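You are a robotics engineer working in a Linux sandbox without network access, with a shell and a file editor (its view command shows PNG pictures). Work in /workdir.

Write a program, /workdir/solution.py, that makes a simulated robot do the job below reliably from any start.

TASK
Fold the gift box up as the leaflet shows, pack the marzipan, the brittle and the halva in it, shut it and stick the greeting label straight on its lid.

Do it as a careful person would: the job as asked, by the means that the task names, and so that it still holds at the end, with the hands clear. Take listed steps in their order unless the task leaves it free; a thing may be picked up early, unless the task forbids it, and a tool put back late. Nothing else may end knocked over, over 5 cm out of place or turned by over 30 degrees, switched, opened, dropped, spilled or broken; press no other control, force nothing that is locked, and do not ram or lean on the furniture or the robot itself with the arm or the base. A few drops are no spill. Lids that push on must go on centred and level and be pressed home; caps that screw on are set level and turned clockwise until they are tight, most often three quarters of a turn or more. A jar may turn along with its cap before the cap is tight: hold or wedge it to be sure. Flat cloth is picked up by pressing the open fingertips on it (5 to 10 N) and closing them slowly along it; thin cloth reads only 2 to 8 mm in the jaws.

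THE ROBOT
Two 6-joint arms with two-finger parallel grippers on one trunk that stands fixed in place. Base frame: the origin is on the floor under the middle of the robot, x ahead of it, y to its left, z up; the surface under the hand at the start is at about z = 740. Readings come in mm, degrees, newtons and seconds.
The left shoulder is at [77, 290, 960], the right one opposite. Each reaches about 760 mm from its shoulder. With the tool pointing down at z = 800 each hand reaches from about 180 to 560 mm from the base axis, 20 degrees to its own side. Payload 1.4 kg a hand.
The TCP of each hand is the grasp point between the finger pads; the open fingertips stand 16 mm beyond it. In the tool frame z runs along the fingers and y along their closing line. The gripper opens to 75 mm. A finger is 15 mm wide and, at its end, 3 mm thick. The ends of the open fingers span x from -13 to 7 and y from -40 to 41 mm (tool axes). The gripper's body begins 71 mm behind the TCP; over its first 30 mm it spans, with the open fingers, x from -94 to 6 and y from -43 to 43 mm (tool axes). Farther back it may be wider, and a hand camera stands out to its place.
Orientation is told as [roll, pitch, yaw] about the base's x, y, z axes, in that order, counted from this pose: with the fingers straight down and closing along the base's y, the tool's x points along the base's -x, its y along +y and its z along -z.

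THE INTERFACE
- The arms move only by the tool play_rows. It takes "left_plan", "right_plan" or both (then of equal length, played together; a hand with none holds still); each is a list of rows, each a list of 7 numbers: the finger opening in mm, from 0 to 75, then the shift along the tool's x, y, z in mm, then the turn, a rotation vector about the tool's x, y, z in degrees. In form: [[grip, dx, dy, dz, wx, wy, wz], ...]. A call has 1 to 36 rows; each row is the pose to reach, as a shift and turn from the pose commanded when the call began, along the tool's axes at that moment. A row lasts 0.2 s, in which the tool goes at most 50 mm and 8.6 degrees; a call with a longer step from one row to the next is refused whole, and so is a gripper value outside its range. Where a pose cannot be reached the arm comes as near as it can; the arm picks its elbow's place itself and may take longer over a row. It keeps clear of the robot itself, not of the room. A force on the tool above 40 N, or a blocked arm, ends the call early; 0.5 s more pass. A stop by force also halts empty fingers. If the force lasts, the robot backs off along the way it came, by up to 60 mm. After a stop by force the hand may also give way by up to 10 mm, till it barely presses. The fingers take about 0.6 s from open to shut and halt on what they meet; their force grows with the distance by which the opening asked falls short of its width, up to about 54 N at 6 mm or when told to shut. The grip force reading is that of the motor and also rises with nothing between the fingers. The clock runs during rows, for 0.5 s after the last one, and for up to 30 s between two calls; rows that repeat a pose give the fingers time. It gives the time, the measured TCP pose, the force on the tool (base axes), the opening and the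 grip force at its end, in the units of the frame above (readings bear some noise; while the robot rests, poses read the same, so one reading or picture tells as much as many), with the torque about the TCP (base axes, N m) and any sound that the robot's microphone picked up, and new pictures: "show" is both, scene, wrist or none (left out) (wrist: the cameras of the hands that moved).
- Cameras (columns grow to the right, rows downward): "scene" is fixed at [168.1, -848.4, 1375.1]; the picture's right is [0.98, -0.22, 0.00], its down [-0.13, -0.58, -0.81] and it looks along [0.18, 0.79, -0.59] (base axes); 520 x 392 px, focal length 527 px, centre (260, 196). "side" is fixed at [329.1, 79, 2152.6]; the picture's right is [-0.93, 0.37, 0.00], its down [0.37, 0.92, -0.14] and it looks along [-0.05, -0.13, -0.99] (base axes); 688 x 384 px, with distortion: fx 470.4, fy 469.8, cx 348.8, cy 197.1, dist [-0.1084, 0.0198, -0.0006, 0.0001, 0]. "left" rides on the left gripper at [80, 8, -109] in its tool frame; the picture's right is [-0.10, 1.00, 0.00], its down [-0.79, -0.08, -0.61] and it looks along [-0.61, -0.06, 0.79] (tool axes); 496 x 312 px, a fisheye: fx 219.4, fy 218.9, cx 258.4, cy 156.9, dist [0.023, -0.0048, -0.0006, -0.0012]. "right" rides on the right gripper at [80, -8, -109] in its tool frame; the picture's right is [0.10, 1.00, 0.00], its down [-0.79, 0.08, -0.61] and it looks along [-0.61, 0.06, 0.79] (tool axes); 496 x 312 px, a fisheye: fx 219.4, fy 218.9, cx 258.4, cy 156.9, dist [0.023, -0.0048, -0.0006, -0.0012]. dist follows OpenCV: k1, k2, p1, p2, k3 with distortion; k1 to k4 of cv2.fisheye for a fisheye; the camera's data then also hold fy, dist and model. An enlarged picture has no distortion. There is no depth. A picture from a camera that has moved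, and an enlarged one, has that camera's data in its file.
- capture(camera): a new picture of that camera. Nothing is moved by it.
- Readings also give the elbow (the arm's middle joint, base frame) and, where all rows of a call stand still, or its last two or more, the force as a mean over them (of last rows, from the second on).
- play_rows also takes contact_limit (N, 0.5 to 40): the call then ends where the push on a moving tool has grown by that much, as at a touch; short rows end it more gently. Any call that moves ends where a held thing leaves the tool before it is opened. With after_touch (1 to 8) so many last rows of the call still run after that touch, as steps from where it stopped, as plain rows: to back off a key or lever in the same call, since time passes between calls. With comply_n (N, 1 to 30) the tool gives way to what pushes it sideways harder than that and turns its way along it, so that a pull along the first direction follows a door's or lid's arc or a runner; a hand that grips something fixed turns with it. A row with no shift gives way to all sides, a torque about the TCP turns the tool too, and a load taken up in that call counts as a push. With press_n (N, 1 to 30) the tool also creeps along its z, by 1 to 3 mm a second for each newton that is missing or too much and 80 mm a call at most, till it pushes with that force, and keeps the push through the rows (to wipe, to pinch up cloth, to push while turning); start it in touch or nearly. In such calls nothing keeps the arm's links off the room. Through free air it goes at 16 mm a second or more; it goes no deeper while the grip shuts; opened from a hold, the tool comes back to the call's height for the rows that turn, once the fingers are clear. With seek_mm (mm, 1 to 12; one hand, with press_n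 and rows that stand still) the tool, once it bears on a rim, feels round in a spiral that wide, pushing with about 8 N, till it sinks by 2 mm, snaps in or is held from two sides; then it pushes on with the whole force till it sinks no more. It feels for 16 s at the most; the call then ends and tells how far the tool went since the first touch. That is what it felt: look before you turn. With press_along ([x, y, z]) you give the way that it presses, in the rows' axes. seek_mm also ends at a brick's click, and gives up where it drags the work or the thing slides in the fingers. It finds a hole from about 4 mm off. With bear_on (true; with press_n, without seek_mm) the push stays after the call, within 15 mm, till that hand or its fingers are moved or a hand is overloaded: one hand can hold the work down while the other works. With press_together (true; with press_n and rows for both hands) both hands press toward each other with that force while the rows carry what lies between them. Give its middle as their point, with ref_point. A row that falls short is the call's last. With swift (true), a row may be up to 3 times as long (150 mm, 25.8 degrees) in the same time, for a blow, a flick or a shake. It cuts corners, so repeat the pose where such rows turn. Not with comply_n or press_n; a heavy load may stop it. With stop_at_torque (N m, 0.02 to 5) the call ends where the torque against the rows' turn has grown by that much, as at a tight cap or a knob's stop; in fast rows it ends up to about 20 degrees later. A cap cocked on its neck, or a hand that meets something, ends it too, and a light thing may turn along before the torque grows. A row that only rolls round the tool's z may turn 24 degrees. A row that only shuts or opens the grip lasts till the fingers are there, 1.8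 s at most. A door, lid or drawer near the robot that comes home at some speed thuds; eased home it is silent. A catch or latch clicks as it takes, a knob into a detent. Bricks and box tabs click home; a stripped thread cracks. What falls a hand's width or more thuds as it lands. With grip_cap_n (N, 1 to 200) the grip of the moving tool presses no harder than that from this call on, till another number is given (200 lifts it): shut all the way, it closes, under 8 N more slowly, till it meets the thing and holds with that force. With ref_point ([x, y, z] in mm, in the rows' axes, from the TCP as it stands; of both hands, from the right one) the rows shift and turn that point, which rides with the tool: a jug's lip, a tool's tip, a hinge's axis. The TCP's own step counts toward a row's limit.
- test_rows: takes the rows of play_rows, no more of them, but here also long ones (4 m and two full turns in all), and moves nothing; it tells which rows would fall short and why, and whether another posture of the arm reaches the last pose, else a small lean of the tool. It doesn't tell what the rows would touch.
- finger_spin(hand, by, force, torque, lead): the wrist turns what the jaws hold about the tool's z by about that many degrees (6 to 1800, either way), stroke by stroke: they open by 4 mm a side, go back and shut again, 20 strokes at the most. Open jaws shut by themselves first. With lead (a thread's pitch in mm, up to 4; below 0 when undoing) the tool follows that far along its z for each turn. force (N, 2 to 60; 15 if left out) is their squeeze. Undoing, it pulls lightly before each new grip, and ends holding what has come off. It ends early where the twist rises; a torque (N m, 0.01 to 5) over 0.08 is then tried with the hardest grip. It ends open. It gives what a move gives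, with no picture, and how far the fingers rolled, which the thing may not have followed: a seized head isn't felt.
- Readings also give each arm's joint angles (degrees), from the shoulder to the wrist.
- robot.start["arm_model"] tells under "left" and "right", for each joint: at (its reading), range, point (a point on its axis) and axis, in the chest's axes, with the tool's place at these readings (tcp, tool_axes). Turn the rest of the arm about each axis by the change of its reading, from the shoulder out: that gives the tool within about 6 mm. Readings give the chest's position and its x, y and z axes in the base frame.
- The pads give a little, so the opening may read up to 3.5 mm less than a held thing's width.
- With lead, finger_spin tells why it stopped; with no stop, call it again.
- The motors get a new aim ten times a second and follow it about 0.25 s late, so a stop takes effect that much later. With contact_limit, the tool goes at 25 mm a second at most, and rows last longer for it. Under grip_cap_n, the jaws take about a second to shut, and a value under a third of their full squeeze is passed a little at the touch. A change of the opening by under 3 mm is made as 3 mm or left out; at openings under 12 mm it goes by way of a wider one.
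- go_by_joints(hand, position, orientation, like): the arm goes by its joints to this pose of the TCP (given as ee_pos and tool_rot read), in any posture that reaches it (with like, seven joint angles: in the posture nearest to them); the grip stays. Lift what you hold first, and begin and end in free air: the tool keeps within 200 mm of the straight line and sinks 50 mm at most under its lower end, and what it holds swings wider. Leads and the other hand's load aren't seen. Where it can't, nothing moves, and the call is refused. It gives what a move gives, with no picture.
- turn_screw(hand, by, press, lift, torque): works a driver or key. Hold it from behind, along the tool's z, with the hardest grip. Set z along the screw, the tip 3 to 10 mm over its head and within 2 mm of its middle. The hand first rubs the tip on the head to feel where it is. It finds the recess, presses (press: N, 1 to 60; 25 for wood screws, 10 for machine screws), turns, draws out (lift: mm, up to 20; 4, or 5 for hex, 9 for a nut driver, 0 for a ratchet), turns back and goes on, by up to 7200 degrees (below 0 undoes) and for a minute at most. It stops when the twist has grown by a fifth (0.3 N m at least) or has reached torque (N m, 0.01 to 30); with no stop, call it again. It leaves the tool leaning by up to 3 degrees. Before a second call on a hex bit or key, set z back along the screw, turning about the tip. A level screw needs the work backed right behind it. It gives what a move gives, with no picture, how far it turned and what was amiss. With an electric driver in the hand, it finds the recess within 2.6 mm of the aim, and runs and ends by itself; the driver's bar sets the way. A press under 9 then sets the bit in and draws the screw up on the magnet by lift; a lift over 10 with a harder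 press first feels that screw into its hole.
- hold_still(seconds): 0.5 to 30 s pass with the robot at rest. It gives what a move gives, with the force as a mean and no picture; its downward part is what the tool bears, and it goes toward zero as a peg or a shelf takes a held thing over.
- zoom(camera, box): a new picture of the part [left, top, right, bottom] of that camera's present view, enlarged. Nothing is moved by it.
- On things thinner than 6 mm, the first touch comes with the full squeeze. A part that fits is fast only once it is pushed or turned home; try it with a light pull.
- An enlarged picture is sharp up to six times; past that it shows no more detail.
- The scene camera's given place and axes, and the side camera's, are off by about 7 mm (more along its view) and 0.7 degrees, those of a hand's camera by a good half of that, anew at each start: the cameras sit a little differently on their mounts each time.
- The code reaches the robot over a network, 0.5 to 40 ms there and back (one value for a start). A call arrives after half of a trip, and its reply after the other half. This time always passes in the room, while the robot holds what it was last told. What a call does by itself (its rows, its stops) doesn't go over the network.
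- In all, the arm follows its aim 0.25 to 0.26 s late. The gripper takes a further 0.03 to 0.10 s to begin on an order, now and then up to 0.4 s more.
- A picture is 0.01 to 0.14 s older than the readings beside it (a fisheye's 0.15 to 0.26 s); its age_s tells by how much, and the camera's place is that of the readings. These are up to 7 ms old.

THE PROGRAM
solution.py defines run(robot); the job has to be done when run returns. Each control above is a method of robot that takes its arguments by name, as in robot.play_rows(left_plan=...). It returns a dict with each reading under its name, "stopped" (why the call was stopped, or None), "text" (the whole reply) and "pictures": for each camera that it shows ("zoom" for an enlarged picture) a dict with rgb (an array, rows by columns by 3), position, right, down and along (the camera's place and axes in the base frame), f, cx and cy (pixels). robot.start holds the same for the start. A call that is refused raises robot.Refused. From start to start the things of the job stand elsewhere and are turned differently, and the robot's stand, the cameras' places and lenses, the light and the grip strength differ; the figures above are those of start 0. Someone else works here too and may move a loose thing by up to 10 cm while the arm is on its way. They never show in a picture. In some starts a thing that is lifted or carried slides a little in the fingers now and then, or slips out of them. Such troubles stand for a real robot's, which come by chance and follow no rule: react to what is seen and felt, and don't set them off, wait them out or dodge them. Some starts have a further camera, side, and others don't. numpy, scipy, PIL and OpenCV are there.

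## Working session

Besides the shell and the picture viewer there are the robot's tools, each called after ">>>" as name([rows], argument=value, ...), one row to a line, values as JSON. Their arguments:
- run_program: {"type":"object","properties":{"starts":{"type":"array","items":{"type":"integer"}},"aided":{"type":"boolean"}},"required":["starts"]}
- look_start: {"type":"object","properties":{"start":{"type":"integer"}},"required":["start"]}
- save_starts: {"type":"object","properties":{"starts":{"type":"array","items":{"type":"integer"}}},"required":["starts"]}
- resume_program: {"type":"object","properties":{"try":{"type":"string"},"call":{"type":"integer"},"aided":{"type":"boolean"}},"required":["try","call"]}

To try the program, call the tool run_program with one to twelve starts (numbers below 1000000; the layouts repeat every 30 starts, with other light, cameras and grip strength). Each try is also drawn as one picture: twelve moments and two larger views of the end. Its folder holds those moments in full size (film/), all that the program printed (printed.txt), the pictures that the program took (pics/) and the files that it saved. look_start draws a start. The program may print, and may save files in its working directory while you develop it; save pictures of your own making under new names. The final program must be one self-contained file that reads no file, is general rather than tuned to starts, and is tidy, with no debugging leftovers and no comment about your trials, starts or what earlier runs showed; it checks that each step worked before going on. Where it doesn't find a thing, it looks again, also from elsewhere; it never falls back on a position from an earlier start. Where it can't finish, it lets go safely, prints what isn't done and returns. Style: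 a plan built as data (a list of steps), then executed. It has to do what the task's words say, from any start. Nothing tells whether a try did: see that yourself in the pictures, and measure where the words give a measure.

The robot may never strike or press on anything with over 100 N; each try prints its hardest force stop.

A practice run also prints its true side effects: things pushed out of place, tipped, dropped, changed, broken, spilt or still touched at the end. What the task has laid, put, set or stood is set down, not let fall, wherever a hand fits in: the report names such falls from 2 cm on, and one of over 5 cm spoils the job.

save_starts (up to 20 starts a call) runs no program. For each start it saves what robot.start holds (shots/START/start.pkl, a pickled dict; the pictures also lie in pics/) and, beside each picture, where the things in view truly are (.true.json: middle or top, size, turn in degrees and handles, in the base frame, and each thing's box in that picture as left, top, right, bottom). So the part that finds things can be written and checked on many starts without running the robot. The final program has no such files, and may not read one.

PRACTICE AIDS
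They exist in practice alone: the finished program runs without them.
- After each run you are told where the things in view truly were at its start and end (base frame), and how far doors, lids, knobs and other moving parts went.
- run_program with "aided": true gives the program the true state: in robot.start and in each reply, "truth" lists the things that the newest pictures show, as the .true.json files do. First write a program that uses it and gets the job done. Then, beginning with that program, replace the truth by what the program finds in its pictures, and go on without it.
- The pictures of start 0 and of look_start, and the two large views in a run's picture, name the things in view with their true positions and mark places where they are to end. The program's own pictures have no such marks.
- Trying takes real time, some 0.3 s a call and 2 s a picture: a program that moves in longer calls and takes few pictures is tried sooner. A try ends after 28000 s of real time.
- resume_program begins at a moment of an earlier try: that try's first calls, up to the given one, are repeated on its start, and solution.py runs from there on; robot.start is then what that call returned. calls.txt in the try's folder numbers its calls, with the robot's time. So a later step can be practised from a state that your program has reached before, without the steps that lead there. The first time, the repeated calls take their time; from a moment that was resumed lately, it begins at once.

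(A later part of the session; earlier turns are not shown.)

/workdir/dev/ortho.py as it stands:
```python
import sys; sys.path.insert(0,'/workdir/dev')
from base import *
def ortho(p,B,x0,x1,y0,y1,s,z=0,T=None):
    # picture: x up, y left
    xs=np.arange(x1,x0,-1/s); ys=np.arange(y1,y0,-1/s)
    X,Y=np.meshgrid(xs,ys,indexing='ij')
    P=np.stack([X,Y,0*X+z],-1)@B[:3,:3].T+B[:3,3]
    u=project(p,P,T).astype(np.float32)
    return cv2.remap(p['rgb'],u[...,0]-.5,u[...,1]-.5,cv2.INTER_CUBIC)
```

```bash
cd /workdir; cat dev/base.py dev/boxm.py dev/mot.py
```

```text
import numpy as np, cv2, time, pickle, json
from scipy.spatial.transform import Rotation as Rot
R0=np.diag([-1.,1.,-1.])
def rpy2R(r): return Rot.from_euler('xyz',r,degrees=True).as_matrix()@R0
def R2rpy(R): return Rot.from_matrix(R@R0.T).as_euler('xyz',degrees=True)
def rv(v): return Rot.from_rotvec(np.asarray(v,float),degrees=True).as_matrix()
def logR(R): return Rot.from_matrix(R).as_rotvec(degrees=True)
def T_(R,p):
    T=np.eye(4); T[:3,:3]=R; T[:3,3]=p; return T
def inv(T): return T_(T[:3,:3].T,-T[:3,:3].T@T[:3,3])
def Rx(a): return rv([a,0,0])
def Ry(a): return rv([0,a,0])
def Rz(a): return rv([0,0,a])
def interp(A,B,s):
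    return T_(A[:3,:3]@rv(s*logR(A[:3,:3].T@B[:3,:3])),A[:3,3]*(1-s)+B[:3,3]*s)
def pose(r,h): return T_(rpy2R(r[h+'_tool_rot']),r[h+'_ee_pos'])
def camT(p): return T_(np.stack([p['right'],p['down'],p['along']],1),p['position'])
def project(p,P,T=None):
    if T is None: T=camT(p)
    Q=(np.asarray(P,float)-T[:3,3])@T[:3,:3]
    f=p['f']; fy=p.get('fy',f)
    if p.get('model')=='fisheye':
        r=np.hypot(Q[...,0],Q[...,1])+1e-9; th=np.arctan2(r,Q[...,2]); k=p['dist']
        d=th*(1+k[0]*th**2+k[1]*th**4+k[2]*th**6+k[3]*th**8)/r
        x,y=Q[...,0]*d,Q[...,1]*d
    else:
        x,y=Q[...,0]/Q[...,2],Q[...,1]/Q[...,2]
        if 'dist' in p:
            k=p['dist']; r2=x*x+y*y; d=1+k[0]*r2+k[1]*r2**2+k[4]*r2**3
            x,y=x*d+2*k[2]*x*y+k[3]*(r2+2*x*x),y*d+k[2]*(r2+2*y*y)+2*k[3]*x*y
    return np.stack([f*x+p['cx'],fy*y+p['cy']],-1)
def loadpic(fn):
    p=json.load(open(fn.replace('.png','.json')))
    p={k:(np.array(v) if isinstance(v,list) else v) for k,v in p.items()}
    p['rgb']=cv2.imread(fn)[:,:,::-1].copy(); return p
np.set_printoptions(precision=1,suppress=True,linewidth=200)
# ---- the blank, flat, in the box frame: x to the lid, y to the left, z up from the card's middle plane
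HALF_T=1.4
XW,XL,XT=61.6,124.6,244.3
YW,YTOP,YIN,YEAR,YWING=98.35,161.3,168.0,95.0,87.1
def mir(pts,sx=1,sy=1):
    p=np.array(pts,float)*[sx,sy]
    return p if sx*sy>0 else p[::-1]
def sym(pts):
    p=np.array(pts,float); return np.vstack([p,(p*[1,-1])[::-1]])
EAR=[(64.5,95),(121.7,95),(119.4,127),(105.8,151.8),(68.5,151.8),(64.5,148)]
WING=[(126.5,87.1),(237.2,87.1),(218.3,140.6),(178.3,140.6),(161.3,131.4),(146.3,119.7),(138.3,111.8),(132,103),(128,95)]
PANELS={}
def add(name,parent,piv,axis,poly):
    poly=np.array(poly,float)
    if np.sum(poly[:,0]*np.roll(poly[:,1],-1)-poly[:,1]*np.roll(poly[:,0],-1))<0: poly=poly[::-1]
    PANELS[name]=dict(parent=parent,piv=np.r_[piv,0.],axis=np.r_[axis,0.],poly=poly)
add('base',None,(0,0),(1,0),sym([(-XW,YW),(XW,YW)]))
add('front','base',(-XW,0),(0,1),sym([(-XW,YEAR),(-124,YEAR),(-124,10),(-117,7),(-114,2)]))
add('back','base',(XW,0),(0,-1),sym([(XW,YEAR),(XL,YEAR)]))
add('lid','back',(XL,0),(0,-1),sym([(XL,YWING),(XT,YWING)]))
add('tuck','lid',(XT,0),(0,-1),sym([(XT,82.5),(283,82.3),(291.5,78.6),(297.2,71.4),(300.6,62)]))
for s,n in ((1,'L'),(-1,'R')):
    add('outer'+n,'base',(0,s*YW),(s,0),mir([(-62.5,YW),(62.5,YW),(62.5,YTOP),(-62.5,YTOP)],1,s))
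    add('top'+n,'outer'+n,(0,s*YTOP),(s,0),mir([(-58,YTOP),(58,YTOP),(58,YIN),(-58,YIN)],1,s))
    add('inner'+n,'top'+n,(0,s*YIN),(s,0),mir([(-58,YIN),(58,YIN),(55.3,228.3),(-55.3,228.3)],1,s))
    add('earF'+n,'front',(0,s*YEAR),(s,0),mir(EAR,-1,s))
    add('earB'+n,'back',(0,s*YEAR),(s,0),mir(EAR,1,s))
    add('wing'+n,'lid',(0,s*YWING),(s,0),mir(WING,1,s))
def frames(ang):
    F={}
    for n,p in PANELS.items():
        if p['parent'] is None: F[n]=np.eye(4); continue
        R=rv(p['axis']*ang.get(n,0.))
        F[n]=F[p['parent']]@T_(R,p['piv']-R@p['piv'])
    return F
def tf(T,P): return np.asarray(P,float)@T[:3,:3].T+T[:3,3]
def flat_outline(step=4.):
    pts,nrm=[],[]
    polys=[p['poly'].astype(np.float32) for p in PANELS.values()]
    for poly in polys:
        for a,b in zip(poly,np.roll(poly,-1,0)):
            L=np.linalg.norm(b-a)
            if L<6: continue
            d=(b-a)/L; n=np.array([d[1],-d[0]])
            for s in np.linspace(2.5,L-2.5,max(1,int(L/step))):
                q=a+d*s
                if abs(q[1])>227 and 19<abs(q[0])<45: continue
                if all(cv2.pointPolygonTest(o,tuple(float(v) for v in q+n*k),False)<0 for o in polys for k in (1,7)):
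                    pts.append(q); nrm.append(n)
    z=np.zeros((len(pts),1))
    return np.hstack([pts,z]),np.hstack([nrm,z])
def sample(img,u):
    u=(u-.5).astype(np.float32)
    return cv2.remap(img,u[...,0],u[...,1],cv2.INTER_LINEAR,borderMode=cv2.BORDER_CONSTANT,borderValue=np.nan)
def delta(x): return T_(rv(x[3:6]),x[:3])
def draw_box(img,p,B,ang,C=None,scale=1,col=(255,0,255)):
    F=frames(ang)
    for n,q in PANELS.items():
        poly=q['poly']; pts=np.vstack([np.linspace(a,b,6) for a,b in zip(poly,np.roll(poly,-1,0))])
        u=project(p,tf(B@F[n],np.c_[pts,np.full(len(pts),HALF_T)]),C)*scale-.5
        cv2.polylines(img,[(u*16).astype(np.int32)],True,col,1,cv2.LINE_AA,4)
    return img
H=('left','right')
DEAD=np.array([.34,1.2,.93,.74,.72,.62])
LASH=np.array([.18,.08,.05,.08,.08,.16])
STIFF=np.radians([75,70,70,10,10,10.])
FLEX=np.array([0,.02,.01,.6,.38,.3])
TIP=np.array([1.,0,16])
def grav(K,q):
    T,p,a=K.chain(q)
    tau=np.zeros(6)
    for c,m,l in (((p[1]+p[2])/2,1.5,2),((p[2]+p[3])/2,1.,3),(p[4],.8,5),(tf(T,[-40,0,-110]),1.,6)):
        tau[:l]+=np.sum(a[:l]*np.cross((c-p[:l])/1000,[0,0,-9.8*m]),1)
    return tau
class Arm:
    def __init__(s,h,r,model):
        s.h=h; s.K=Kin(model); s.off=np.zeros(6); s.mount=np.zeros(6); s.dead=DEAD.copy()
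        s.q=joints(r,h); s.read(r); s.qc=s.q.copy(); s.cmd=s.K.fk(s.q); s.grip=min(75,r[h+'_finger_gap']); s.goal=s.pose(); s.load=np.zeros(6)
    def read(s,r):
        s.q=s.K.ik(pose(r,s.h),joints(r,s.h))[0]; s.gap=r[s.h+'_finger_gap']
    def lag(s): return np.clip((s.qc-s.load-s.q)/(.7*s.dead),-1,1) if hasattr(s,'load') else np.zeros(6)
    def bend(s,q,lag): return s.off+FLEX*grav(s.K,q)-LASH*lag
    def pose(s): return s.K.fk(s.q+s.bend(s.q,s.lag()))
    def camera(s,p): return s.pose()@inv(s.K.fk(s.q))@camT(p)@delta(s.mount)
    def force(s):
        J=s.K.jac(s.q)[1]; J[:3]*=180/np.pi/1000
        return np.linalg.solve(J.T,(s.qc-s.q)*STIFF)[:3]
    def rows(s,way):
        warned=0; out=[]; q=s.q.copy(); lag=s.lag(); last=s.cmd; g0=s.grip
        for T,g,F in way:
            qt,err=s.K.ik(T,q+s.off)
            if err>5 and not warned: warned=1; print('unreachable',s.h,T[:3,3],R2rpy(T[:3,:3]),qt,err)
            qn=qt-s.bend(qt,0)
            lag=np.clip(lag+(qn+LASH*lag-q)/.15,-1,1)
            q=qn+LASH*lag
            _,p,a=s.K.chain(q)
            load=np.sum(a*np.cross((tf(T,TIP)-p)/1000,F),1)/STIFF
            qc=np.clip(q+lag*s.dead+load,s.K.rng[:,0]+.3,s.K.rng[:,1]-.3)
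            out.append((s.K.fk(qc),g,qc,load))
        return out
def step_size(A,B): return max(np.linalg.norm(A[:3,3]-B[:3,3])/49,np.linalg.norm(logR(A[:3,:3].T@B[:3,:3]))/8.4)
class Bot:
    def __init__(s,robot):
        s.robot=robot; s.r=robot.start
        s.arm={h:Arm(h,s.r,s.r['arm_model'][h]) for h in H}
    def take(s,r):
        s.r=r
        for a in s.arm.values(): a.read(r)
        return r
    def jump(s,h,T):
        a=s.arm[h]; q,_=a.K.ik(T,[25,30,90,60,90,25]); q=q-a.bend(q,0); C=a.K.fk(q)
        s.take(s.robot.go_by_joints(hand=h,position=[float(v) for v in C[:3,3]],orientation=[float(v) for v in R2rpy(C[:3,:3])]))
        a.cmd=C; a.qc=q; a.goal=T; a.load=np.zeros(6)
    def play(s,ways,**kw):
        n=max(len(v) for v in ways.values())
        rows={h:s.arm[h].rows(v+[v[-1]]*(n-len(v))) for h,v in ways.items()}
        fine={h:[] for h in rows}; last={h:s.arm[h].cmd for h in rows}
        for i in range(n):
            m=int(np.ceil(max(1e-3,*(step_size(last[h],rows[h][i][0]) for h in rows))))
            for h in rows:
                fine[h]+=[(interp(last[h],rows[h][i][0],(k+1)/m),)+rows[h][i][1:] for k in range(m)]; last[h]=rows[h][i][0]
        n=len(fine[h])
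        for k in range(0,n,36):
            plans={}
            for h,v in fine.items():
                I=inv(s.arm[h].cmd)
                plans[h+'_plan']=[[float(np.clip(g,0,75))]+[float(x) for x in np.r_[(I@T)[:3,3],logR((I@T)[:3,:3])]] for T,g,_,_ in v[k:k+36]]
            s.take(s.robot.play_rows(**plans,**{**kw,**({} if k+36>=n else {'show':'none'})}))
            for h,v in fine.items():
                a=s.arm[h]; a.cmd,a.grip,a.qc,a.load=v[k:k+36][-1]; a.goal=ways[h][-1][0]
            for k_,v_ in s.r.items():
                if 'out of reach' in k_: print('SHORT',k_[:5],v_)
            if s.r['stopped']:
                print('STOP',s.r['stopped'])
                for h in rows:
                    a=s.arm[h]; a.qc=a.q.copy(); a.cmd=a.K.fk(a.q); a.load=np.zeros(6); a.goal=a.pose()
                break
        return s.r
    def move(s,mm=20,deg=5,hold=0,kw={},**tg):
        """each target: pose or (pose, grip[, force])"""
        legs={}
        for h,Ts in tg.items():
            if not isinstance(Ts,list): Ts=[Ts]
            a=s.arm[h]; A=a.goal; g0=a.grip; F0=getattr(a,'F',np.zeros(3)); v=[]
            for T in Ts:
                T=T if isinstance(T,tuple) else (T,)
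                B=T[0]; g1=T[1] if len(T)>1 and T[1] is not None else g0; F1=np.array(T[2],float) if len(T)>2 else np.zeros(3)
                n=int(max(1,np.ceil(np.linalg.norm(A[:3,3]-B[:3,3])/mm),np.ceil(np.linalg.norm(logR(A[:3,:3].T@B[:3,:3]))/deg),np.ceil(np.linalg.norm(F1-F0)/3)))
                v+=[(interp(A,B,t),g0+(g1-g0)*t,F0+(F1-F0)*t) for t in np.arange(1,n+1)/n]
                A,g0,F0=B,g1,F1
            legs[h]=v+[v[-1]]*hold; a.F=F0
        return s.play(legs,**kw)
    def err(s,h):
        a=s.arm[h]; return tf(a.pose(),TIP)-tf(a.goal,TIP)
    def settle(s,*hs,tol=1.2,tries=3):
        for _ in range(tries):
            todo=[h for h in hs if np.linalg.norm(s.err(h))>tol]
            if not todo: break
            for h in todo:
                a=s.arm[h]; qt,_=a.K.ik(a.goal,a.q); e=qt-(a.q+a.bend(a.q,a.lag())); lead=a.qc-a.q
                J=a.K.jac(a.q)[1]
                big=np.abs(e)*np.linalg.norm(J[:3],axis=0)>.35*tol
                qc=np.where(~big,a.qc,np.where(lead*e>0,a.qc+e+np.sign(e)*np.maximum(0,.8*a.dead-np.abs(lead)),a.q+e+np.sign(e)*.85*a.dead))
                a.next=qc
            plans={}
            for h in todo:
                a=s.arm[h]; T=a.K.fk(a.next); D=inv(a.cmd)@T
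                plans[h+'_plan']=[[float(a.grip)]+[float(x)*t for x in np.r_[D[:3,3],logR(D[:3,:3])]] for t in (.5,1)]
                a.cmd=T; a.qc=a.next
            s.take(s.robot.play_rows(**plans))
def at(p,R,pt=TIP): return T_(R,np.asarray(p,float)-R@np.asarray(pt,float))
```

```bash
cd /workdir; cat dev/vis.py dev/kin.py dev/dbg.py dev/cal.py dev/ops.py dev/e13.py; echo ------; cat dev/e14.py
```

```text
def robust_fit(res,x,scale,steps=4,prior=None,eps=1e-2):
    """Gauss-Newton with Cauchy weights; prior: 1/sigma for each unknown"""
    x=np.array(x,float); P=np.zeros(len(x)) if prior is None else np.asarray(prior,float)**2
    for _ in range(steps):
        r=res(x); J=np.stack([(res(x+eps*e)-r)/eps for e in np.eye(len(x))],1)
        d=np.zeros(len(x))
        for _ in range(5):
            w=1/(1+((r+J@d)/scale)**2)/scale**2
            A=J.T@(J*w[:,None])+np.diag(P+1e-9); d=-np.linalg.solve(A,J.T@(w*r)+P*x)
        x=x+d
    return x,res(x),A
OUT=flat_outline(3.)
def green_maps(rgb):
    a=cv2.GaussianBlur(rgb.astype(np.float32),(0,0),.8)
    return np.log((a[...,1]+6)/(a[...,0]+6)),a[...,1]-a[...,0]
def peak(d,s):
    k=np.clip(np.argmax(d,1),1,d.shape[1]-2); a,b,c=np.take_along_axis(d,k[:,None]+[-1,0,1],1).T
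    return s[k]+(s[1]-s[0])*np.clip(.5*(a-c)/np.minimum(a-2*b+c,-1e-6),-1,1),b
def green_edges(g,u,n,reach):
    s=np.arange(-reach-2.5,reach+2.6,.5); pts=u[:,None]+s[None,:,None]*n[:,None]
    lg,df=sample(g[0],pts),sample(g[1],pts)
    good=(lg[:,:-8]>.15)&(lg[:,8:]<-.03)
    d=np.nan_to_num(df[:,2:-6]-df[:,6:-2])
    near=cv2.dilate(good.astype(np.uint8),np.ones((1,3),np.uint8))>0
    off,h=peak(np.where(near,d,0),s[4:-4])
    return off,good.any(1)&(h>4)&(np.abs(off)<=reach)
def fit_flat(p,B,C,reaches=(20,12,8,5,3,3),g=None):
    P0,N=OUT; N=N@B[:3,:3].T
    g=green_maps(p['rgb']) if g is None else g
    for reach in reaches:
        P=tf(B,P0); facing=((C[:3,3]-P)*N).sum(1)>0
        P=P+np.where(facing,-HALF_T,HALF_T)[:,None]*B[:3,2]*FACE+(1-FACE)*HALF_T*B[:3,2]
        u=project(p,P,C); t=project(p,P+np.cross([0,0,1],N),C)-u
        n=np.stack([t[:,1],-t[:,0]],1); n/=np.linalg.norm(n,axis=1)[:,None]
        n*=np.sign(((project(p,P+N,C)-u)*n).sum(1))[:,None]
        off,ok=green_edges(g,u,n,reach)
        tgt=(u+off[:,None]*n)[ok]
        x,r,A=robust_fit(lambda x:((project(p,P[ok],C@delta(x[:6]))-tgt)*n[ok]).sum(1)+x[6],np.zeros(7),max(.4,reach/6),2,prior=[0]*6+[BP])
        C=C@delta(x[:6])
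    global LAST; LAST=(ok,r-x[6],((project(p,P+N,C)-u)*n).sum(1)[ok],facing[ok])
    return C,ok.sum(),np.median(np.abs(r)),x[6],A
FACE=0; BP=1
FINGER_BACK=[(6,3.3,11),(6,4.2,6),(6,5.3,0),(6,6.35,-6),(6,7.6,-12),(6,9.95,-18),(6,12.45,-24),(6,15,-30)]
FINGER_PAD=[(-9.7,.4,12),(-14.3,.4,7),(-19.8,.4,0),(-23.9,.4,-7),(-28.2,.4,-14)]
FINGER_END=[(6,1.5,14.8)]
def finger_edges(gap):
    P=np.array(FINGER_BACK+FINGER_PAD+FINGER_END)+[0,gap/2,0]; D=np.array([(0,1,0)]*8+[(0,-1,0)]*5+[(0,0,1.)])
    return np.vstack([P,P*[1,-1,1]]),np.vstack([D,D*[1,-1,1]])
def fit_mount(pics,X,gap):
    p=pics[0]; img=cv2.GaussianBlur(np.mean([q['rgb'][...,1] for q in pics],0).astype(np.float32),(0,0),.6)
    P,D=finger_edges(gap); m=np.zeros(6)
    for reach in (14,8,5,3,2.5):
        u=project(p,P,X@delta(m)); n=project(p,P+D,X@delta(m))-u; n/=np.linalg.norm(n,axis=1)[:,None]
        s=np.arange(-reach-1,reach+1.1,.5); pr=np.log(sample(img,u[:,None]+s[None,:,None]*n[:,None])+20) if reach>4 else sample(img,u[:,None]+s[None,:,None]*n[:,None])
        t=u+peak(pr[:,4:]-pr[:,:-4],s[2:-2])[0][:,None]*n
        m,r,A=robust_fit(lambda m:((project(p,P,X@delta(m))-t)*n).sum(1),m,max(.4,reach/5),2,1/MOUNT_SPREAD)
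    return m,A,np.median(np.abs(r))
MOUNT_SPREAD=np.array([2.5,2.5,4.5,.3,.3,.3])
JOINTS=(0,1,3,4,5,6)
class Kin:
    def __init__(s,m,chest=960.):
        s.at=np.array(m['at'])[list(JOINTS)]; s.rng=np.array(m['range'])[list(JOINTS)]
        s.pt=np.array(m['point'])[list(JOINTS)]+[0,0,chest]; s.ax=np.array(m['axis'])[list(JOINTS)]
        s.ax/=np.linalg.norm(s.ax,axis=1)[:,None]
        u,_,v=np.linalg.svd(np.array(m['tool_axes']).T)
        s.T0=T_(u@v,np.array(m['tcp'])+[0,0,chest])
    def chain(s,q):
        T=np.eye(4); pts=[]; axs=[]
        for p,a,d in zip(s.pt,s.ax,np.radians(q-s.at)):
            pts.append(T[:3,:3]@p+T[:3,3]); axs.append(T[:3,:3]@a)
            R=cv2.Rodrigues(a*d)[0]; T=T@T_(R,p-R@p)
        return T@s.T0,np.array(pts),np.array(axs)
    def fk(s,q): return s.chain(q)[0]
    def jac(s,q):
        T,p,a=s.chain(q)
        return T,np.vstack([np.radians(np.cross(a,T[:3,3]-p)).T,a.T])
    def ik(s,G,q,n=30):
        q=np.array(q,float)
        for _ in range(n):
            T,J=s.jac(q); e=np.r_[G[:3,3]-T[:3,3],np.degrees(cv2.Rodrigues(G[:3,:3]@T[:3,:3].T)[0][:,0])]
            if np.abs(e).max()<.02: break
            w=np.array([1,1,1,4,4,4.]); Jw=J*w[:,None]
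            d=np.linalg.solve(Jw.T@Jw+.02*np.eye(6),Jw.T@(e*w))
            q=np.clip(q+d*min(1,25/np.abs(d).max()),s.rng[:,0],s.rng[:,1])
        return q,np.linalg.norm(e[:3])+4*np.linalg.norm(e[3:])
def joints(r,h): return np.array(r[h+'_joint angles'])[list(JOINTS)]
def ints(v): return ','.join(f'{x:.0f}' for x in v)
SHORT={'front wall':'front','back wall':'back','lid':'lid','tuck flap':'tuck'}
for s_,n_ in (('left','L'),('right','R')):
    SHORT.update({s_+' outer wall':'outer'+n_,s_+' wall top':'top'+n_,s_+' inner wall':'inner'+n_,s_+' front ear':'earF'+n_,s_+' back ear':'earB'+n_,s_+' lid wing':'wing'+n_})
class Dbg:
    def __init__(s,b):
        s.b=b; s.ang={}; s.things={}; s.log=[]; s.eat(b.r)
    def eat(s,r):
        new={}
        for t in r.get('truth',[]):
            s.things[t['name']]=t
            if 'now' in t and t['name'][9:] in SHORT: new[SHORT[t['name'][9:]]]=t['now']
        s.ang.update(new); return new
    def B(s):
        t=s.things['gift box']; return T_(Rz(t['yaw']+90),np.r_[t['centre'][:2],741.5])
    def snap(s,name,cams=('scene',),size=230,at=(30,0,40)):
        new={}; pics=[]
        for c in cams:
            if c in H: r=s.b.robot.capture(camera=c); pics.append(r['pictures'][c])
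            else:
                p=s.b.robot.start['pictures'].get(c) or s.b.robot.capture(camera=c)['pictures'][c]
                m=tf(s.B(),at); u=project(p,m); w=size*p['f']/np.linalg.norm(m-p['position'])
                hh,ww=p['rgb'].shape[:2]
                r=s.b.robot.zoom(camera=c,box=[int(v) for v in (max(0,u[0]-w),max(0,u[1]-w*.7),min(ww,u[0]+w),min(hh,u[1]+w*.7))]); pics.append(r['pictures']['zoom'])
            new.update(s.eat(r))
        t=s.things['gift box']; I=inv(s.B())
        print(f"#{len(s.log)} {name}",*[int(v) for v in (*t['centre'],t['yaw']+90,t['tilt'])],' '.join(f'{k}={v:.0f}' for k,v in sorted(new.items()) if abs(v)>.6),
              '|',*[f"{h[0]} {ints(tf(I@a.pose(),TIP))} e{ints(s.b.err(h))} g{a.gap:.0f}" for h,a in s.b.arm.items() if not s.log or np.abs(a.q-s.log[-1][4][h][2]).max()>.2])
        s.log.append((name,pics,dict(s.ang),s.B(),{h:(a.pose(),a.gap,a.q) for h,a in s.b.arm.items()}))
        pickle.dump(s.log,open('log.pkl','wb'))
def keep(b):
    pickle.dump(b.arm,open('arms.pkl','wb')) if False else pickle.dump({h:a.__dict__|{'K':a.K.__dict__} for h,a in b.arm.items()},open('arms.pkl','wb'))
def restore(robot,run):
    b=Bot.__new__(Bot); b.robot=robot; b.r=robot.start; b.arm={}
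    for h,d in pickle.load(open(f'/workdir/runs/{run}/arms.pkl','rb')).items():
        a=Arm.__new__(Arm); a.__dict__.update(d); K=Kin.__new__(Kin); K.__dict__.update(d['K']); a.K=K; b.arm[h]=a
    return b
class Rec:
    """records every reply, for replay without the robot"""
    def __init__(s,robot):
        s._r=robot; s.start=robot.start; s.Refused=robot.Refused; s._f=open('rec.pkl','wb'); pickle.dump(('start',{},dict(robot.start)),s._f); s._f.flush()
    def __getattr__(s,n):
        def f(**k):
            r=getattr(s._r,n)(**k); pickle.dump((n,k,dict(r)),s._f); s._f.flush(); return r
        return f
def peek(d,names,cam='scene',size=130,at=(0,-130,30),keep_=True):
    p=d.b.robot.start['pictures'].get(cam) or d.b.robot.capture(camera=cam)['pictures'][cam]
    m=tf(d.B(),at); u=project(p,m); w=size*p['f']/np.linalg.norm(m-p['position']); hh,ww=p['rgb'].shape[:2]
    r=d.b.robot.zoom(camera=cam,box=[int(v) for v in (max(0,u[0]-w),max(0,u[1]-w*.7),min(ww,u[0]+w),min(hh,u[1]+w*.7))]); new=d.eat(r)
    d.log.append(('',[r['pictures']['zoom']],dict(d.ang),d.B(),{h:(a.pose(),a.gap,a.q) for h,a in d.b.arm.items()})); pickle.dump(d.log,open('log.pkl','wb'))
    return '/'.join(f'{new[n]:.0f}' if n in new else '?' for n in names)
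def frame(z,x):
    z=np.array(z,float); z/=np.linalg.norm(z); x=np.array(x,float); x=x-z*(x@z); x/=np.linalg.norm(x); return np.stack([x,np.cross(z,x),z],1)
S=dict(left=1,right=-1); LR=dict(left='L',right='R')
def look(d,name,N,cams=('scene',),size=240,at=(20,0,60)):
    new={}; pics=[]
    for c in cams:
        if c in H: r=d.b.robot.capture(camera=c); pics.append(r['pictures'][c])
        else:
            p=d.__dict__.setdefault('cams',{}).get(c) or d.b.robot.capture(camera=c)['pictures'][c]; d.cams[c]=p
            m=tf(d.B(),at); u=project(p,m); w=size*p['f']/np.linalg.norm(m-p['position']); hh,ww=p['rgb'].shape[:2]
            r=d.b.robot.zoom(camera=c,box=[int(v) for v in (max(0,u[0]-w),max(0,u[1]-w*.7),min(ww,u[0]+w),min(hh,u[1]+w*.7))]); pics.append(r['pictures']['zoom'])
        new.update(d.eat(r))
    t=d.things['gift box']
    print(f"#{len(d.log)} {name}",ints((*t['centre'],t['yaw']+90,t['tilt'])),' '.join(f'{n}={new[n]:.0f}' for n in N if n in new),*[f"e{ints(d.b.err(h))} g{d.b.arm[h].gap:.0f}" for h in H])
    d.log.append((name,pics,dict(d.ang),d.B(),{h:(a.pose(),a.gap,a.q) for h,a in d.b.arm.items()})); pickle.dump(d.log,open('log.pkl','wb'))
def calibrate(b,B):
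    cx=np.clip(B[0,3]+50,330,450); cy=B[1,3]*.7
    views={h:[] for h in H}; pics={h:[] for h in H}
    for dx,dy,z,r,p,y in ((-20,150,940,10,0,0),(20,120,880,0,-22,-30),(-30,170,870,42,10,5),(40,190,890,25,-18,40),(0,195,870,14,8,65),(10,170,860,25,0,20)):
        tg={h:(T_(rpy2R([-s*r,p,-s*y]),[cx+dx,cy+s*dy,z]),75) for h,s in zip(H,(1,-1))}
        r=b.move(mm=35,deg=7,hold=3,kw=dict(show='wrist'),**tg)
        for h,a in b.arm.items():
            p=r['pictures'][h]; pics[h].append(p)
            C,n,e,_,_=fit_flat(p,B,a.camera(p),(24,16,12,8,5,3,2,2))
            views[h].append((a.q.copy(),a.bend(a.q,a.lag())-a.off,inv(a.K.fk(a.q))@camT(p),C,np.abs(a.qc-a.q)))
    for h,a in b.arm.items():
        m,A,e=fit_mount(pics[h],views[h][0][2],a.gap); L=np.linalg.cholesky(A).T
        def res(x):
            o=[L@(x[6:]-m)]
            for q,bend,X,C,_ in views[h]:
                Tp=a.K.fk(q+bend+x[:6]); Tt=C@inv(X@delta(x[6:]))
                o.append(np.r_[tf(Tt,TIP)-tf(Tp,TIP),logR(Tt[:3,:3]@Tp[:3,:3].T)*4])
            return np.ravel(o)*2
        x,r,_=robust_fit(res,np.r_[np.zeros(6),m],2,3,np.r_[1/np.array([1,1.2,1.2,2,1.5,2]),np.zeros(6)])
        a.off,a.mount=x[:6],x[6:]; a.goal=a.pose()
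        a.dead=.5*DEAD+.5*np.median([v[4] for v in views[h]],0)
        if np.abs(r).max()>12: print('CAL',h,x,np.abs(r).reshape(-1,6).max(1)*.5)
G=75
def sincos(a): return np.sin(np.radians(a)),np.cos(np.radians(a))
class Ops:
    def __init__(s,b,d): s.b=b; s.d=d; s.z0={h:0 for h in H}
    def pads(s,B,x,way,lean=12,**k):
        """both outer pads at once; way: (y, z, squeeze, press)"""
        s.b.move(**k,**{h:[(B@at([x,S[h]*y,z+s.z0[h]],rpy2R([-S[h]*lean,0,0]),[1,S[h]*G/2,15]),G,B[:3,:3]@[0,-S[h]*f,-fz]) for y,z,f,fz in way] for h in H})
        return {h:tf(inv(B)@s.b.arm[h].pose(),[1,S[h]*G/2,15]) for h in H}
    def prise(s,B,x,y0,L,top=40):
        e=y0+L; F=9
        s.pads(B,x,[(e+12,45,0,0)],mm=35)
        p=s.pads(B,x,[(e+12,15,0,0),(e+12,-1.5,0,0),(e+12,-1.5,0,4)],mm=15,hold=1); s.z0={h:p[h][2]+1.5 for h in H}
        s.pads(B,x,[(e-2,-1.5,0,4),(e-2,-1.5,F,4)],mm=5,hold=1)
        arc=lambda a:(y0+L*sincos(a)[1]-2,L*sincos(a)[0]-3)
        s.pads(B,x,[(e-2,-1.5,F,0)]+[(*arc(a),F*(1-a/70),0) for a in (6,12,20,30,top)],mm=5,hold=10)
        s.pads(B,x,[(arc(top)[0]+4,arc(top)[1]-6,0,0),(e+12,20,0,0)],mm=12)
    def earpose(s,h,B,wall,a,e,g,r=32,v=32):
        sx=1 if wall=='back' else -1; n='ear'+wall[0].upper()+LR[h]; u=np.array([0,S[h],0.]); w=np.array([1,0,0.]); si,co=sincos(g)
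        return B@frames({wall:a,n:e})[n]@at([sx*(61.6+v),S[h]*(95+r),0],frame(-(co*u+si*w),si*u-co*w),[1,0,15])
def run(robot):
    robot=Rec(robot); b=restore(robot,'016_start7'); d=Dbg(b); d.eat(robot.capture(camera='scene')); B=d.B(); o=Ops(b,d)
    N=['back','lid','earBL','earBR','wingR']; C=('scene','left')
    x=88; y0=95; L=56.8
    o.prise(B,x,y0,L); look(d,'rel',N,C); B=d.B()
    arc=lambda a,dz:(y0+L*sincos(a)[1],L*sincos(a)[0]-dz,0,0)
    o.pads(B,x,[(y0+L+6,4,0,0)]+[arc(a,15) for a in (22,30,40,50,60,70,78)],mm=8,hold=2); look(d,'s2',N,C)
    def go(seq,grip=0,hs=H,**k): b.move(**{'mm':10,**k},**{h:[(o.earpose(h,interp(B,B1,t),'back',a,80,g,v=v),grip) for t,a,g,v in seq] for h in hs})
    B1=B
    b.move(mm=10,**{h:(o.earpose(h,B,'back',0,80,0,r=40,v=28),14) for h in H})
    go([(0,0,0,28)],14); go([(0,0,0,28)],hold=2); look(d,'grip',N,C)
    B=T_(np.eye(3),[0,0,-3])@B; B1=T_(np.eye(3),[380,-10,738.5])
    go([(0,a,0,28) for a in (10,20,30,40,48)],hold=2); look(d,'48',N,C)
    for h in H:
        go([(0,48,0,28),(0,48,45,38)],16,[h]); go([(0,48,45,38)],0,[h],hold=2); look(d,'regrip',N,C)
    go([(t,48+42*t,45,38) for t in (.25,.5,.75,1)],hold=15); look(d,'90',N,C)
    go([(1,90,45,38)],30,hold=1); b.move(**{h:b.arm[h].goal@T_(np.eye(3),[0,0,-70]) for h in H}); look(d,'free',N,C)
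    keep(b)
------
def run(robot):
    robot=Rec(robot); b=restore(robot,'016_start7'); d=Dbg(b); d.eat(robot.capture(camera='scene')); B=d.B()
    def P(p,rpy,pt=TIP): return B@at(p,rpy2R(rpy),pt)
    def W(f): return B[:3,:3]@f
    G=75; x=88; y0=95; L=56.8; e=y0+L; z0={1:0,-1:0}
    def both(way,**k):
        b.move(**k,**{h:[(P([x,s*y,z+z0[s]],[-s*th,pitch,0],[1,s*G/2,15]),G,W([0,-s*f,-fz])) for y,z,f,fz in way] for h,s in S.items()})
        return np.array([tf(inv(B)@b.arm[h].pose(),[1,s*G/2,15])*[1,s,1] for h,s in S.items()])
    def truth():
        n=d.eat(robot.capture(camera='right')); n.update(d.eat(robot.capture(camera='left'))); return f"{n.get('earBL',-9):.0f}/{n.get('earBR',-9):.0f}"
    th,pitch=10,0
    both([(e+12,60,0,0)],mm=35); out={}
    for rep in range(2):
      for th,pitch,F,D in ((9,0,9,4),(9,-12,9,4),(9,-25,9,4),(15,0,9,4),(15,-12,9,4),(15,-25,9,4),(22,0,9,4),(22,-12,9,4),(30,0,9,4),(12,10,9,4),(12,0,6,3),(12,0,14,4)):
        B=d.B(); B[2,3]=741.5; e=151.8
        p0=both([(e+12,15,0,0),(e+12,-1.5,0,0),(e+12,-1.5,0,D)],mm=15,hold=1); z0={s:p[2]+1.5 for s,p in zip((1,-1),p0)}
        both([(e-3,-1.5,0,D),(e-3,-1.5,F,D)],mm=5,hold=1)
        p=both([(e-3,-1.5,F,0),(e-5,12,F,0)],mm=4,hold=1)
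        out.setdefault((th,pitch,F),[]).append(f'{truth()} y{p[:,1].sum()/2-e:.0f} z{p0[0,2]:.0f},{p0[1,2]:.0f}')
        both([(e-3,12,0,0),(e+12,15,0,0)],mm=15)
        if abs(B[1,3]+31)>40 or abs(B[0,3]-317)>40: break
    for k,v in out.items(): print(k,*v,sep=' | ')
```

```bash
cd /workdir; cat dev/geo.py dev/lib.py dev/show.py; ls runs; ls shots/0 shots/0/pics
```

```text
exec(open('/workdir/dev/lib.py').read())
_d,_=shot(7); KIN={h:Kin(_d['arm_model'][h]) for h in H}; SG=dict(left=1,right=-1)
def _plate():
    zs=np.array([15,11,6,0,-7,-15,-22,-30,-40,-50,-60]); xe=np.interp(-zs,[-15,-6,15,30,40,43,60],[-4,-14,-35,-55,-75,-94,-94]); th=np.interp(-zs,[-15,0,12,30,50,60],[3,5.3,7.6,15,24,24]); o=[]
    for z,x0,t in zip(zs,xe,th):
        for x in np.linspace(x0,6,max(2,int((6-x0)/9)+1)):
            o+=[(x,0,z),(x,max(3,t*np.interp(x,[x0,6],[.25,1])),z)]
    return np.array(o)
PL=_plate()
def _box(a,b,s=12):
    g=np.meshgrid(*[np.linspace(p,q,max(2,int((q-p)/s)+1)) for p,q in zip(a,b)],indexing='ij'); P=np.stack(g,-1).reshape(-1,3)
    return P[((P==a)|(P==b)).any(1)]
RAIL=_box([-94,-43,-90],[6,43,-66]); MOTOR=np.array([(-44.5+29*np.cos(a),29*np.sin(a),z) for a in np.arange(0,6.2,.5) for z in np.arange(-195,-89,15)])
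CAM=np.vstack([_box([76,-20,-135],[104,20,-107]),np.linspace([-15,0,-130],[80,0,-122],9)])
_S=np.random.RandomState(0).randn(40,3); _S/=np.linalg.norm(_S,axis=1)[:,None]
def parts(h,T,gap,q=None):
    o={'f+':tf(T,PL+[0,gap/2,0]),'f-':tf(T,(PL+[0,gap/2,0])*[1,-1,1]),'rail':tf(T,RAIL),'motor':tf(T,MOTOR),'cam':tf(T,CAM)}
    if q is not None:
        _,p,a=KIN[h].chain(q)
        o['wrist']=np.vstack([c+33*_S for c in (p[4],p[4]-20*a[4],p[3],(p[3]+p[4])/2)])
        o['arm']=np.vstack([c+30*_S for c in np.linspace(p[3],p[2],6)])
    return o
def reach(h,T,q=None):
    K=KIN[h]; q,e=K.ik(T,[30,50,60,60,90,30] if q is None else q,60)
    return q,e,np.minimum(q-K.rng[:,0],K.rng[:,1]-q)[2:].min()
def pdist(P,poly):
    a=poly; d=np.roll(poly,-1,0)-a; r=P[:,None,:2]-a
    t=np.clip((r*d).sum(2)/(d*d).sum(1),0,1); e=np.linalg.norm(r-t[...,None]*d,axis=2).min(1)
    ins=((d[:,0]*r[...,1]-d[:,1]*r[...,0])>=-1e-6).all(1)
    return np.hypot(np.where(ins,0,e),P[:,2])-1.5
HULL={n:cv2.convexHull(p['poly'].astype(np.float32),clockwise=False)[:,0].astype(float) for n,p in PANELS.items()}
def clear(pp,B,ang,skip=(),lim=12):
    F=frames(ang); o={}
    for k,P in pp.items():
        o[k,'table']=P[:,2].min()-740
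        for n in PANELS:
            o[k,n]=pdist(tf(inv(B@F[n]),P),HULL[n]).min()
    return {f'{k}/{n}':round(v) for (k,n),v in o.items() if v<lim and not any(n.startswith(s) and k[0]=='f' for s in skip)}
def hh(p1,p2):
    from scipy.spatial import cKDTree
    return min((round(cKDTree(a).query(b)[0].min()),k,n) for k,a in p1.items() for n,b in p2.items())
def BX(x,y=0,yaw=0): return T_(Rz(yaw),[x,y,741.5])
def frame(z,x):
    z=np.array(z,float); z/=np.linalg.norm(z); x=np.array(x,float); x=x-z*(x@z); x/=np.linalg.norm(x); return np.stack([x,np.cross(z,x),z],1)
import sys,glob
for f in ('base','boxm','vis','kin','mot'): exec(open(f'/workdir/dev/{f}.py').read())
exec(open('/workdir/dev/ortho.py').read().split('from base import *')[1])
def shot(i):
    d=pickle.load(open(f'/workdir/shots/{i}/start.pkl','rb')); T={}
    for f in glob.glob(f'/workdir/shots/{i}/pics/*.true.json'):
        for t in json.load(open(f))['things']: T[t['name']]=t
    return d,T
def boxT(T):
    b=T['gift box']; return T_(Rz(b['yaw']+90),np.array(b['centre'])+[0,0,.4])
def save(fn,a): cv2.imwrite('/workdir/v/'+fn,np.ascontiguousarray(a[:,:,::-1]))
def tile(ims,n):
    h=max(i.shape[0] for i in ims); w=max(i.shape[1] for i in ims)
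    ims=[np.pad(i,((0,h-i.shape[0]),(0,w-i.shape[1]),(0,0))) for i in ims]
    while len(ims)%n: ims.append(0*ims[0])
    return np.vstack([np.hstack(ims[k:k+n]) for k in range(0,len(ims),n)])
def lastrun():
    import os
    return sorted(glob.glob('/workdir/runs/*'))[-1]
def loadrec(run):
    f=open((glob.glob(f'/workdir/runs/{run}*')[0] if run!='-' else lastrun())+'/rec.pkl','rb'); o=[]
    while True:
        try: o.append(pickle.load(f))
        except EOFError: return o
class Replay:
    class Refused(Exception): pass
    def __init__(s,run): s.rec=loadrec(run); s.start=s.rec[0][2]; s.i=0
    def __getattr__(s,n):
        def f(**k):
            s.i+=1; assert s.rec[s.i][0]==n,(s.i,n,s.rec[s.i][0]); return s.rec[s.i][2]
        return f
exec(open('/workdir/dev/lib.py').read())
import os
def lastrun(): return sorted(glob.glob('/workdir/runs/*'),key=os.path.getmtime)[-1]
if __name__=='__main__':
    run=lastrun() if sys.argv[1]=='-' else glob.glob(f'/workdir/runs/{sys.argv[1]}*')[0]
    log=pickle.load(open(run+'/log.pkl','rb'))
    sel=eval(sys.argv[2]) if len(sys.argv)>2 else range(len(log))
    cams=eval(sys.argv[3]) if len(sys.argv)>3 else None
    ims=[]
    for i in sel:
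        if i>=len(log): continue
        for k,p in enumerate(log[i][1]):
            if cams and k not in cams: continue
            a=(255*(p['rgb']/255.)**.7).astype(np.uint8); w=int(os.environ.get('W',400))
            a=cv2.resize(a,(w,int(a.shape[0]*w/a.shape[1])),interpolation=cv2.INTER_AREA)
            cv2.putText(a,f'{i} {log[i][0]}',(3,14),0,.5,(255,255,0),1,cv2.LINE_AA); ims.append(a)
    save('a.png',tile(ims,min(len(ims),int(os.environ.get('N',4)))))
003_start0
004_start11
005_start0
006_start25
006_start28
006_start7
007_start28
008_start28
009_start1
009_start16
009_start19
009_start21
009_start25
009_start28
010_start28
011_start28
012_start28
013_start28
014_start7
015_start7
016_start7
017_start7
017_start8
018_start7
019_start7
020_start7
021_start7
022_start7
023_start7
024_start7
025_start7
026_start7
027_start7
028_start37
028_start46
028_start49
028_start55
029_start7
030_start7
031_start7
032_start7
shots/0:
pics
start.pkl

shots/0/pics:
000_left.json
000_left.png
000_left.true.json
000_right.json
000_right.png
000_right.true.json
000_scene.json
000_scene.png
000_scene.true.json
000_side.json
000_side.png
000_side.true.json
```

View /workdir/start0/pics/000_scene.png

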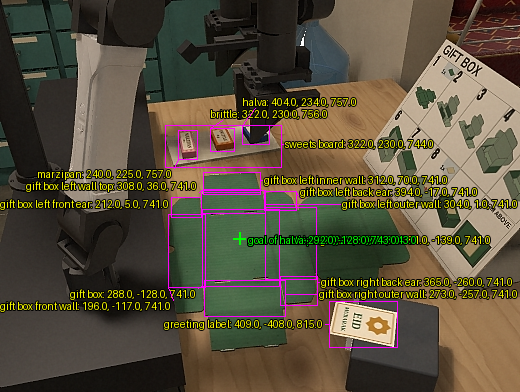

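```bash
cd /workdir; cut -c1-150 runs/032_start7/calls.txt | sed -n '1,16p;$p'; ls runs/032_start7; W=496 N=3 python3 dev/show.py 032 '[0,1,3,5,6,7]' '[1]'; python3 - <<'E'
import json
for t in json.load(open('/workdir/shots/7/pics/000_scene.true.json'))['things']:
    if 'gift box ' not in t['name'] or 'back wall' in t['name']: print(t)
E
```

```text
1 3.6 s play_rows
2 6.2 s play_rows
3 9.4 s play_rows
4 12.3 s play_rows
5 15.1 s play_rows
6 18.2 s play_rows
7 19.9 s play_rows
8 19.9 s zoom
9 19.9 s capture
10 21.5 s play_rows
11 23.5 s play_rows
12 25.6 s play_rows
13 30.4 s play_rows
14 32.0 s play_rows
15 32.0 s capture
16 32.0 s zoom
43 59.1 s capture
arms.pkl
calls.txt
film
film.png
log.pkl
pics
printed.txt
rec.pkl
solution.py
{'name': 'gift box', 'centre': [317.0, -31.0, 741.0], 'size': [196.0, 123.0, 3.0], 'yaw': -97.0, 'tilt': 0, 'foot_top_z': [740.0, 743.0], 'box': [170, 227, 241, 299]}
{'name': 'marzipan', 'centre': [570.0, 432.0, 757.0], 'size': [100.0, 32.0, 18.0], 'yaw': 165.0, 'tilt': 0, 'foot_top_z': [748.0, 766.0], 'box': [216, 133, 245, 144]}
{'name': 'brittle', 'centre': [555.0, 351.0, 756.0], 'size': [75.0, 42.0, 17.0], 'yaw': 169.0, 'tilt': 0, 'foot_top_z': [748.0, 765.0], 'box': [221, 145, 247, 159]}
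{'name': 'halva', 'centre': [539.0, 271.0, 757.0], 'size': [60.0, 46.0, 18.0], 'yaw': 173.0, 'tilt': 0, 'foot_top_z': [748.0, 766.0], 'box': [228, 158, 251, 174]}
{'name': 'greeting label', 'centre': [469.0, -362.0, 815.0], 'size': [60.0, 85.0, 0.0], 'yaw': -106.0, 'tilt': 0, 'foot_top_z': [814.0, 816.0], 'box': [317, 310, 373, 346]}
{'name': 'gift box back wall', 'centre': [410.0, -43.0, 741.0], 'moves': 'turns', 'axis': [-0.13, -0.99, 0.0], 'pivot': [378.0, -39.0, 741.0], 'now': -0.0, 'shut_open': [90.0, 0.0], 'box': [220, 222, 268, 284]}
```

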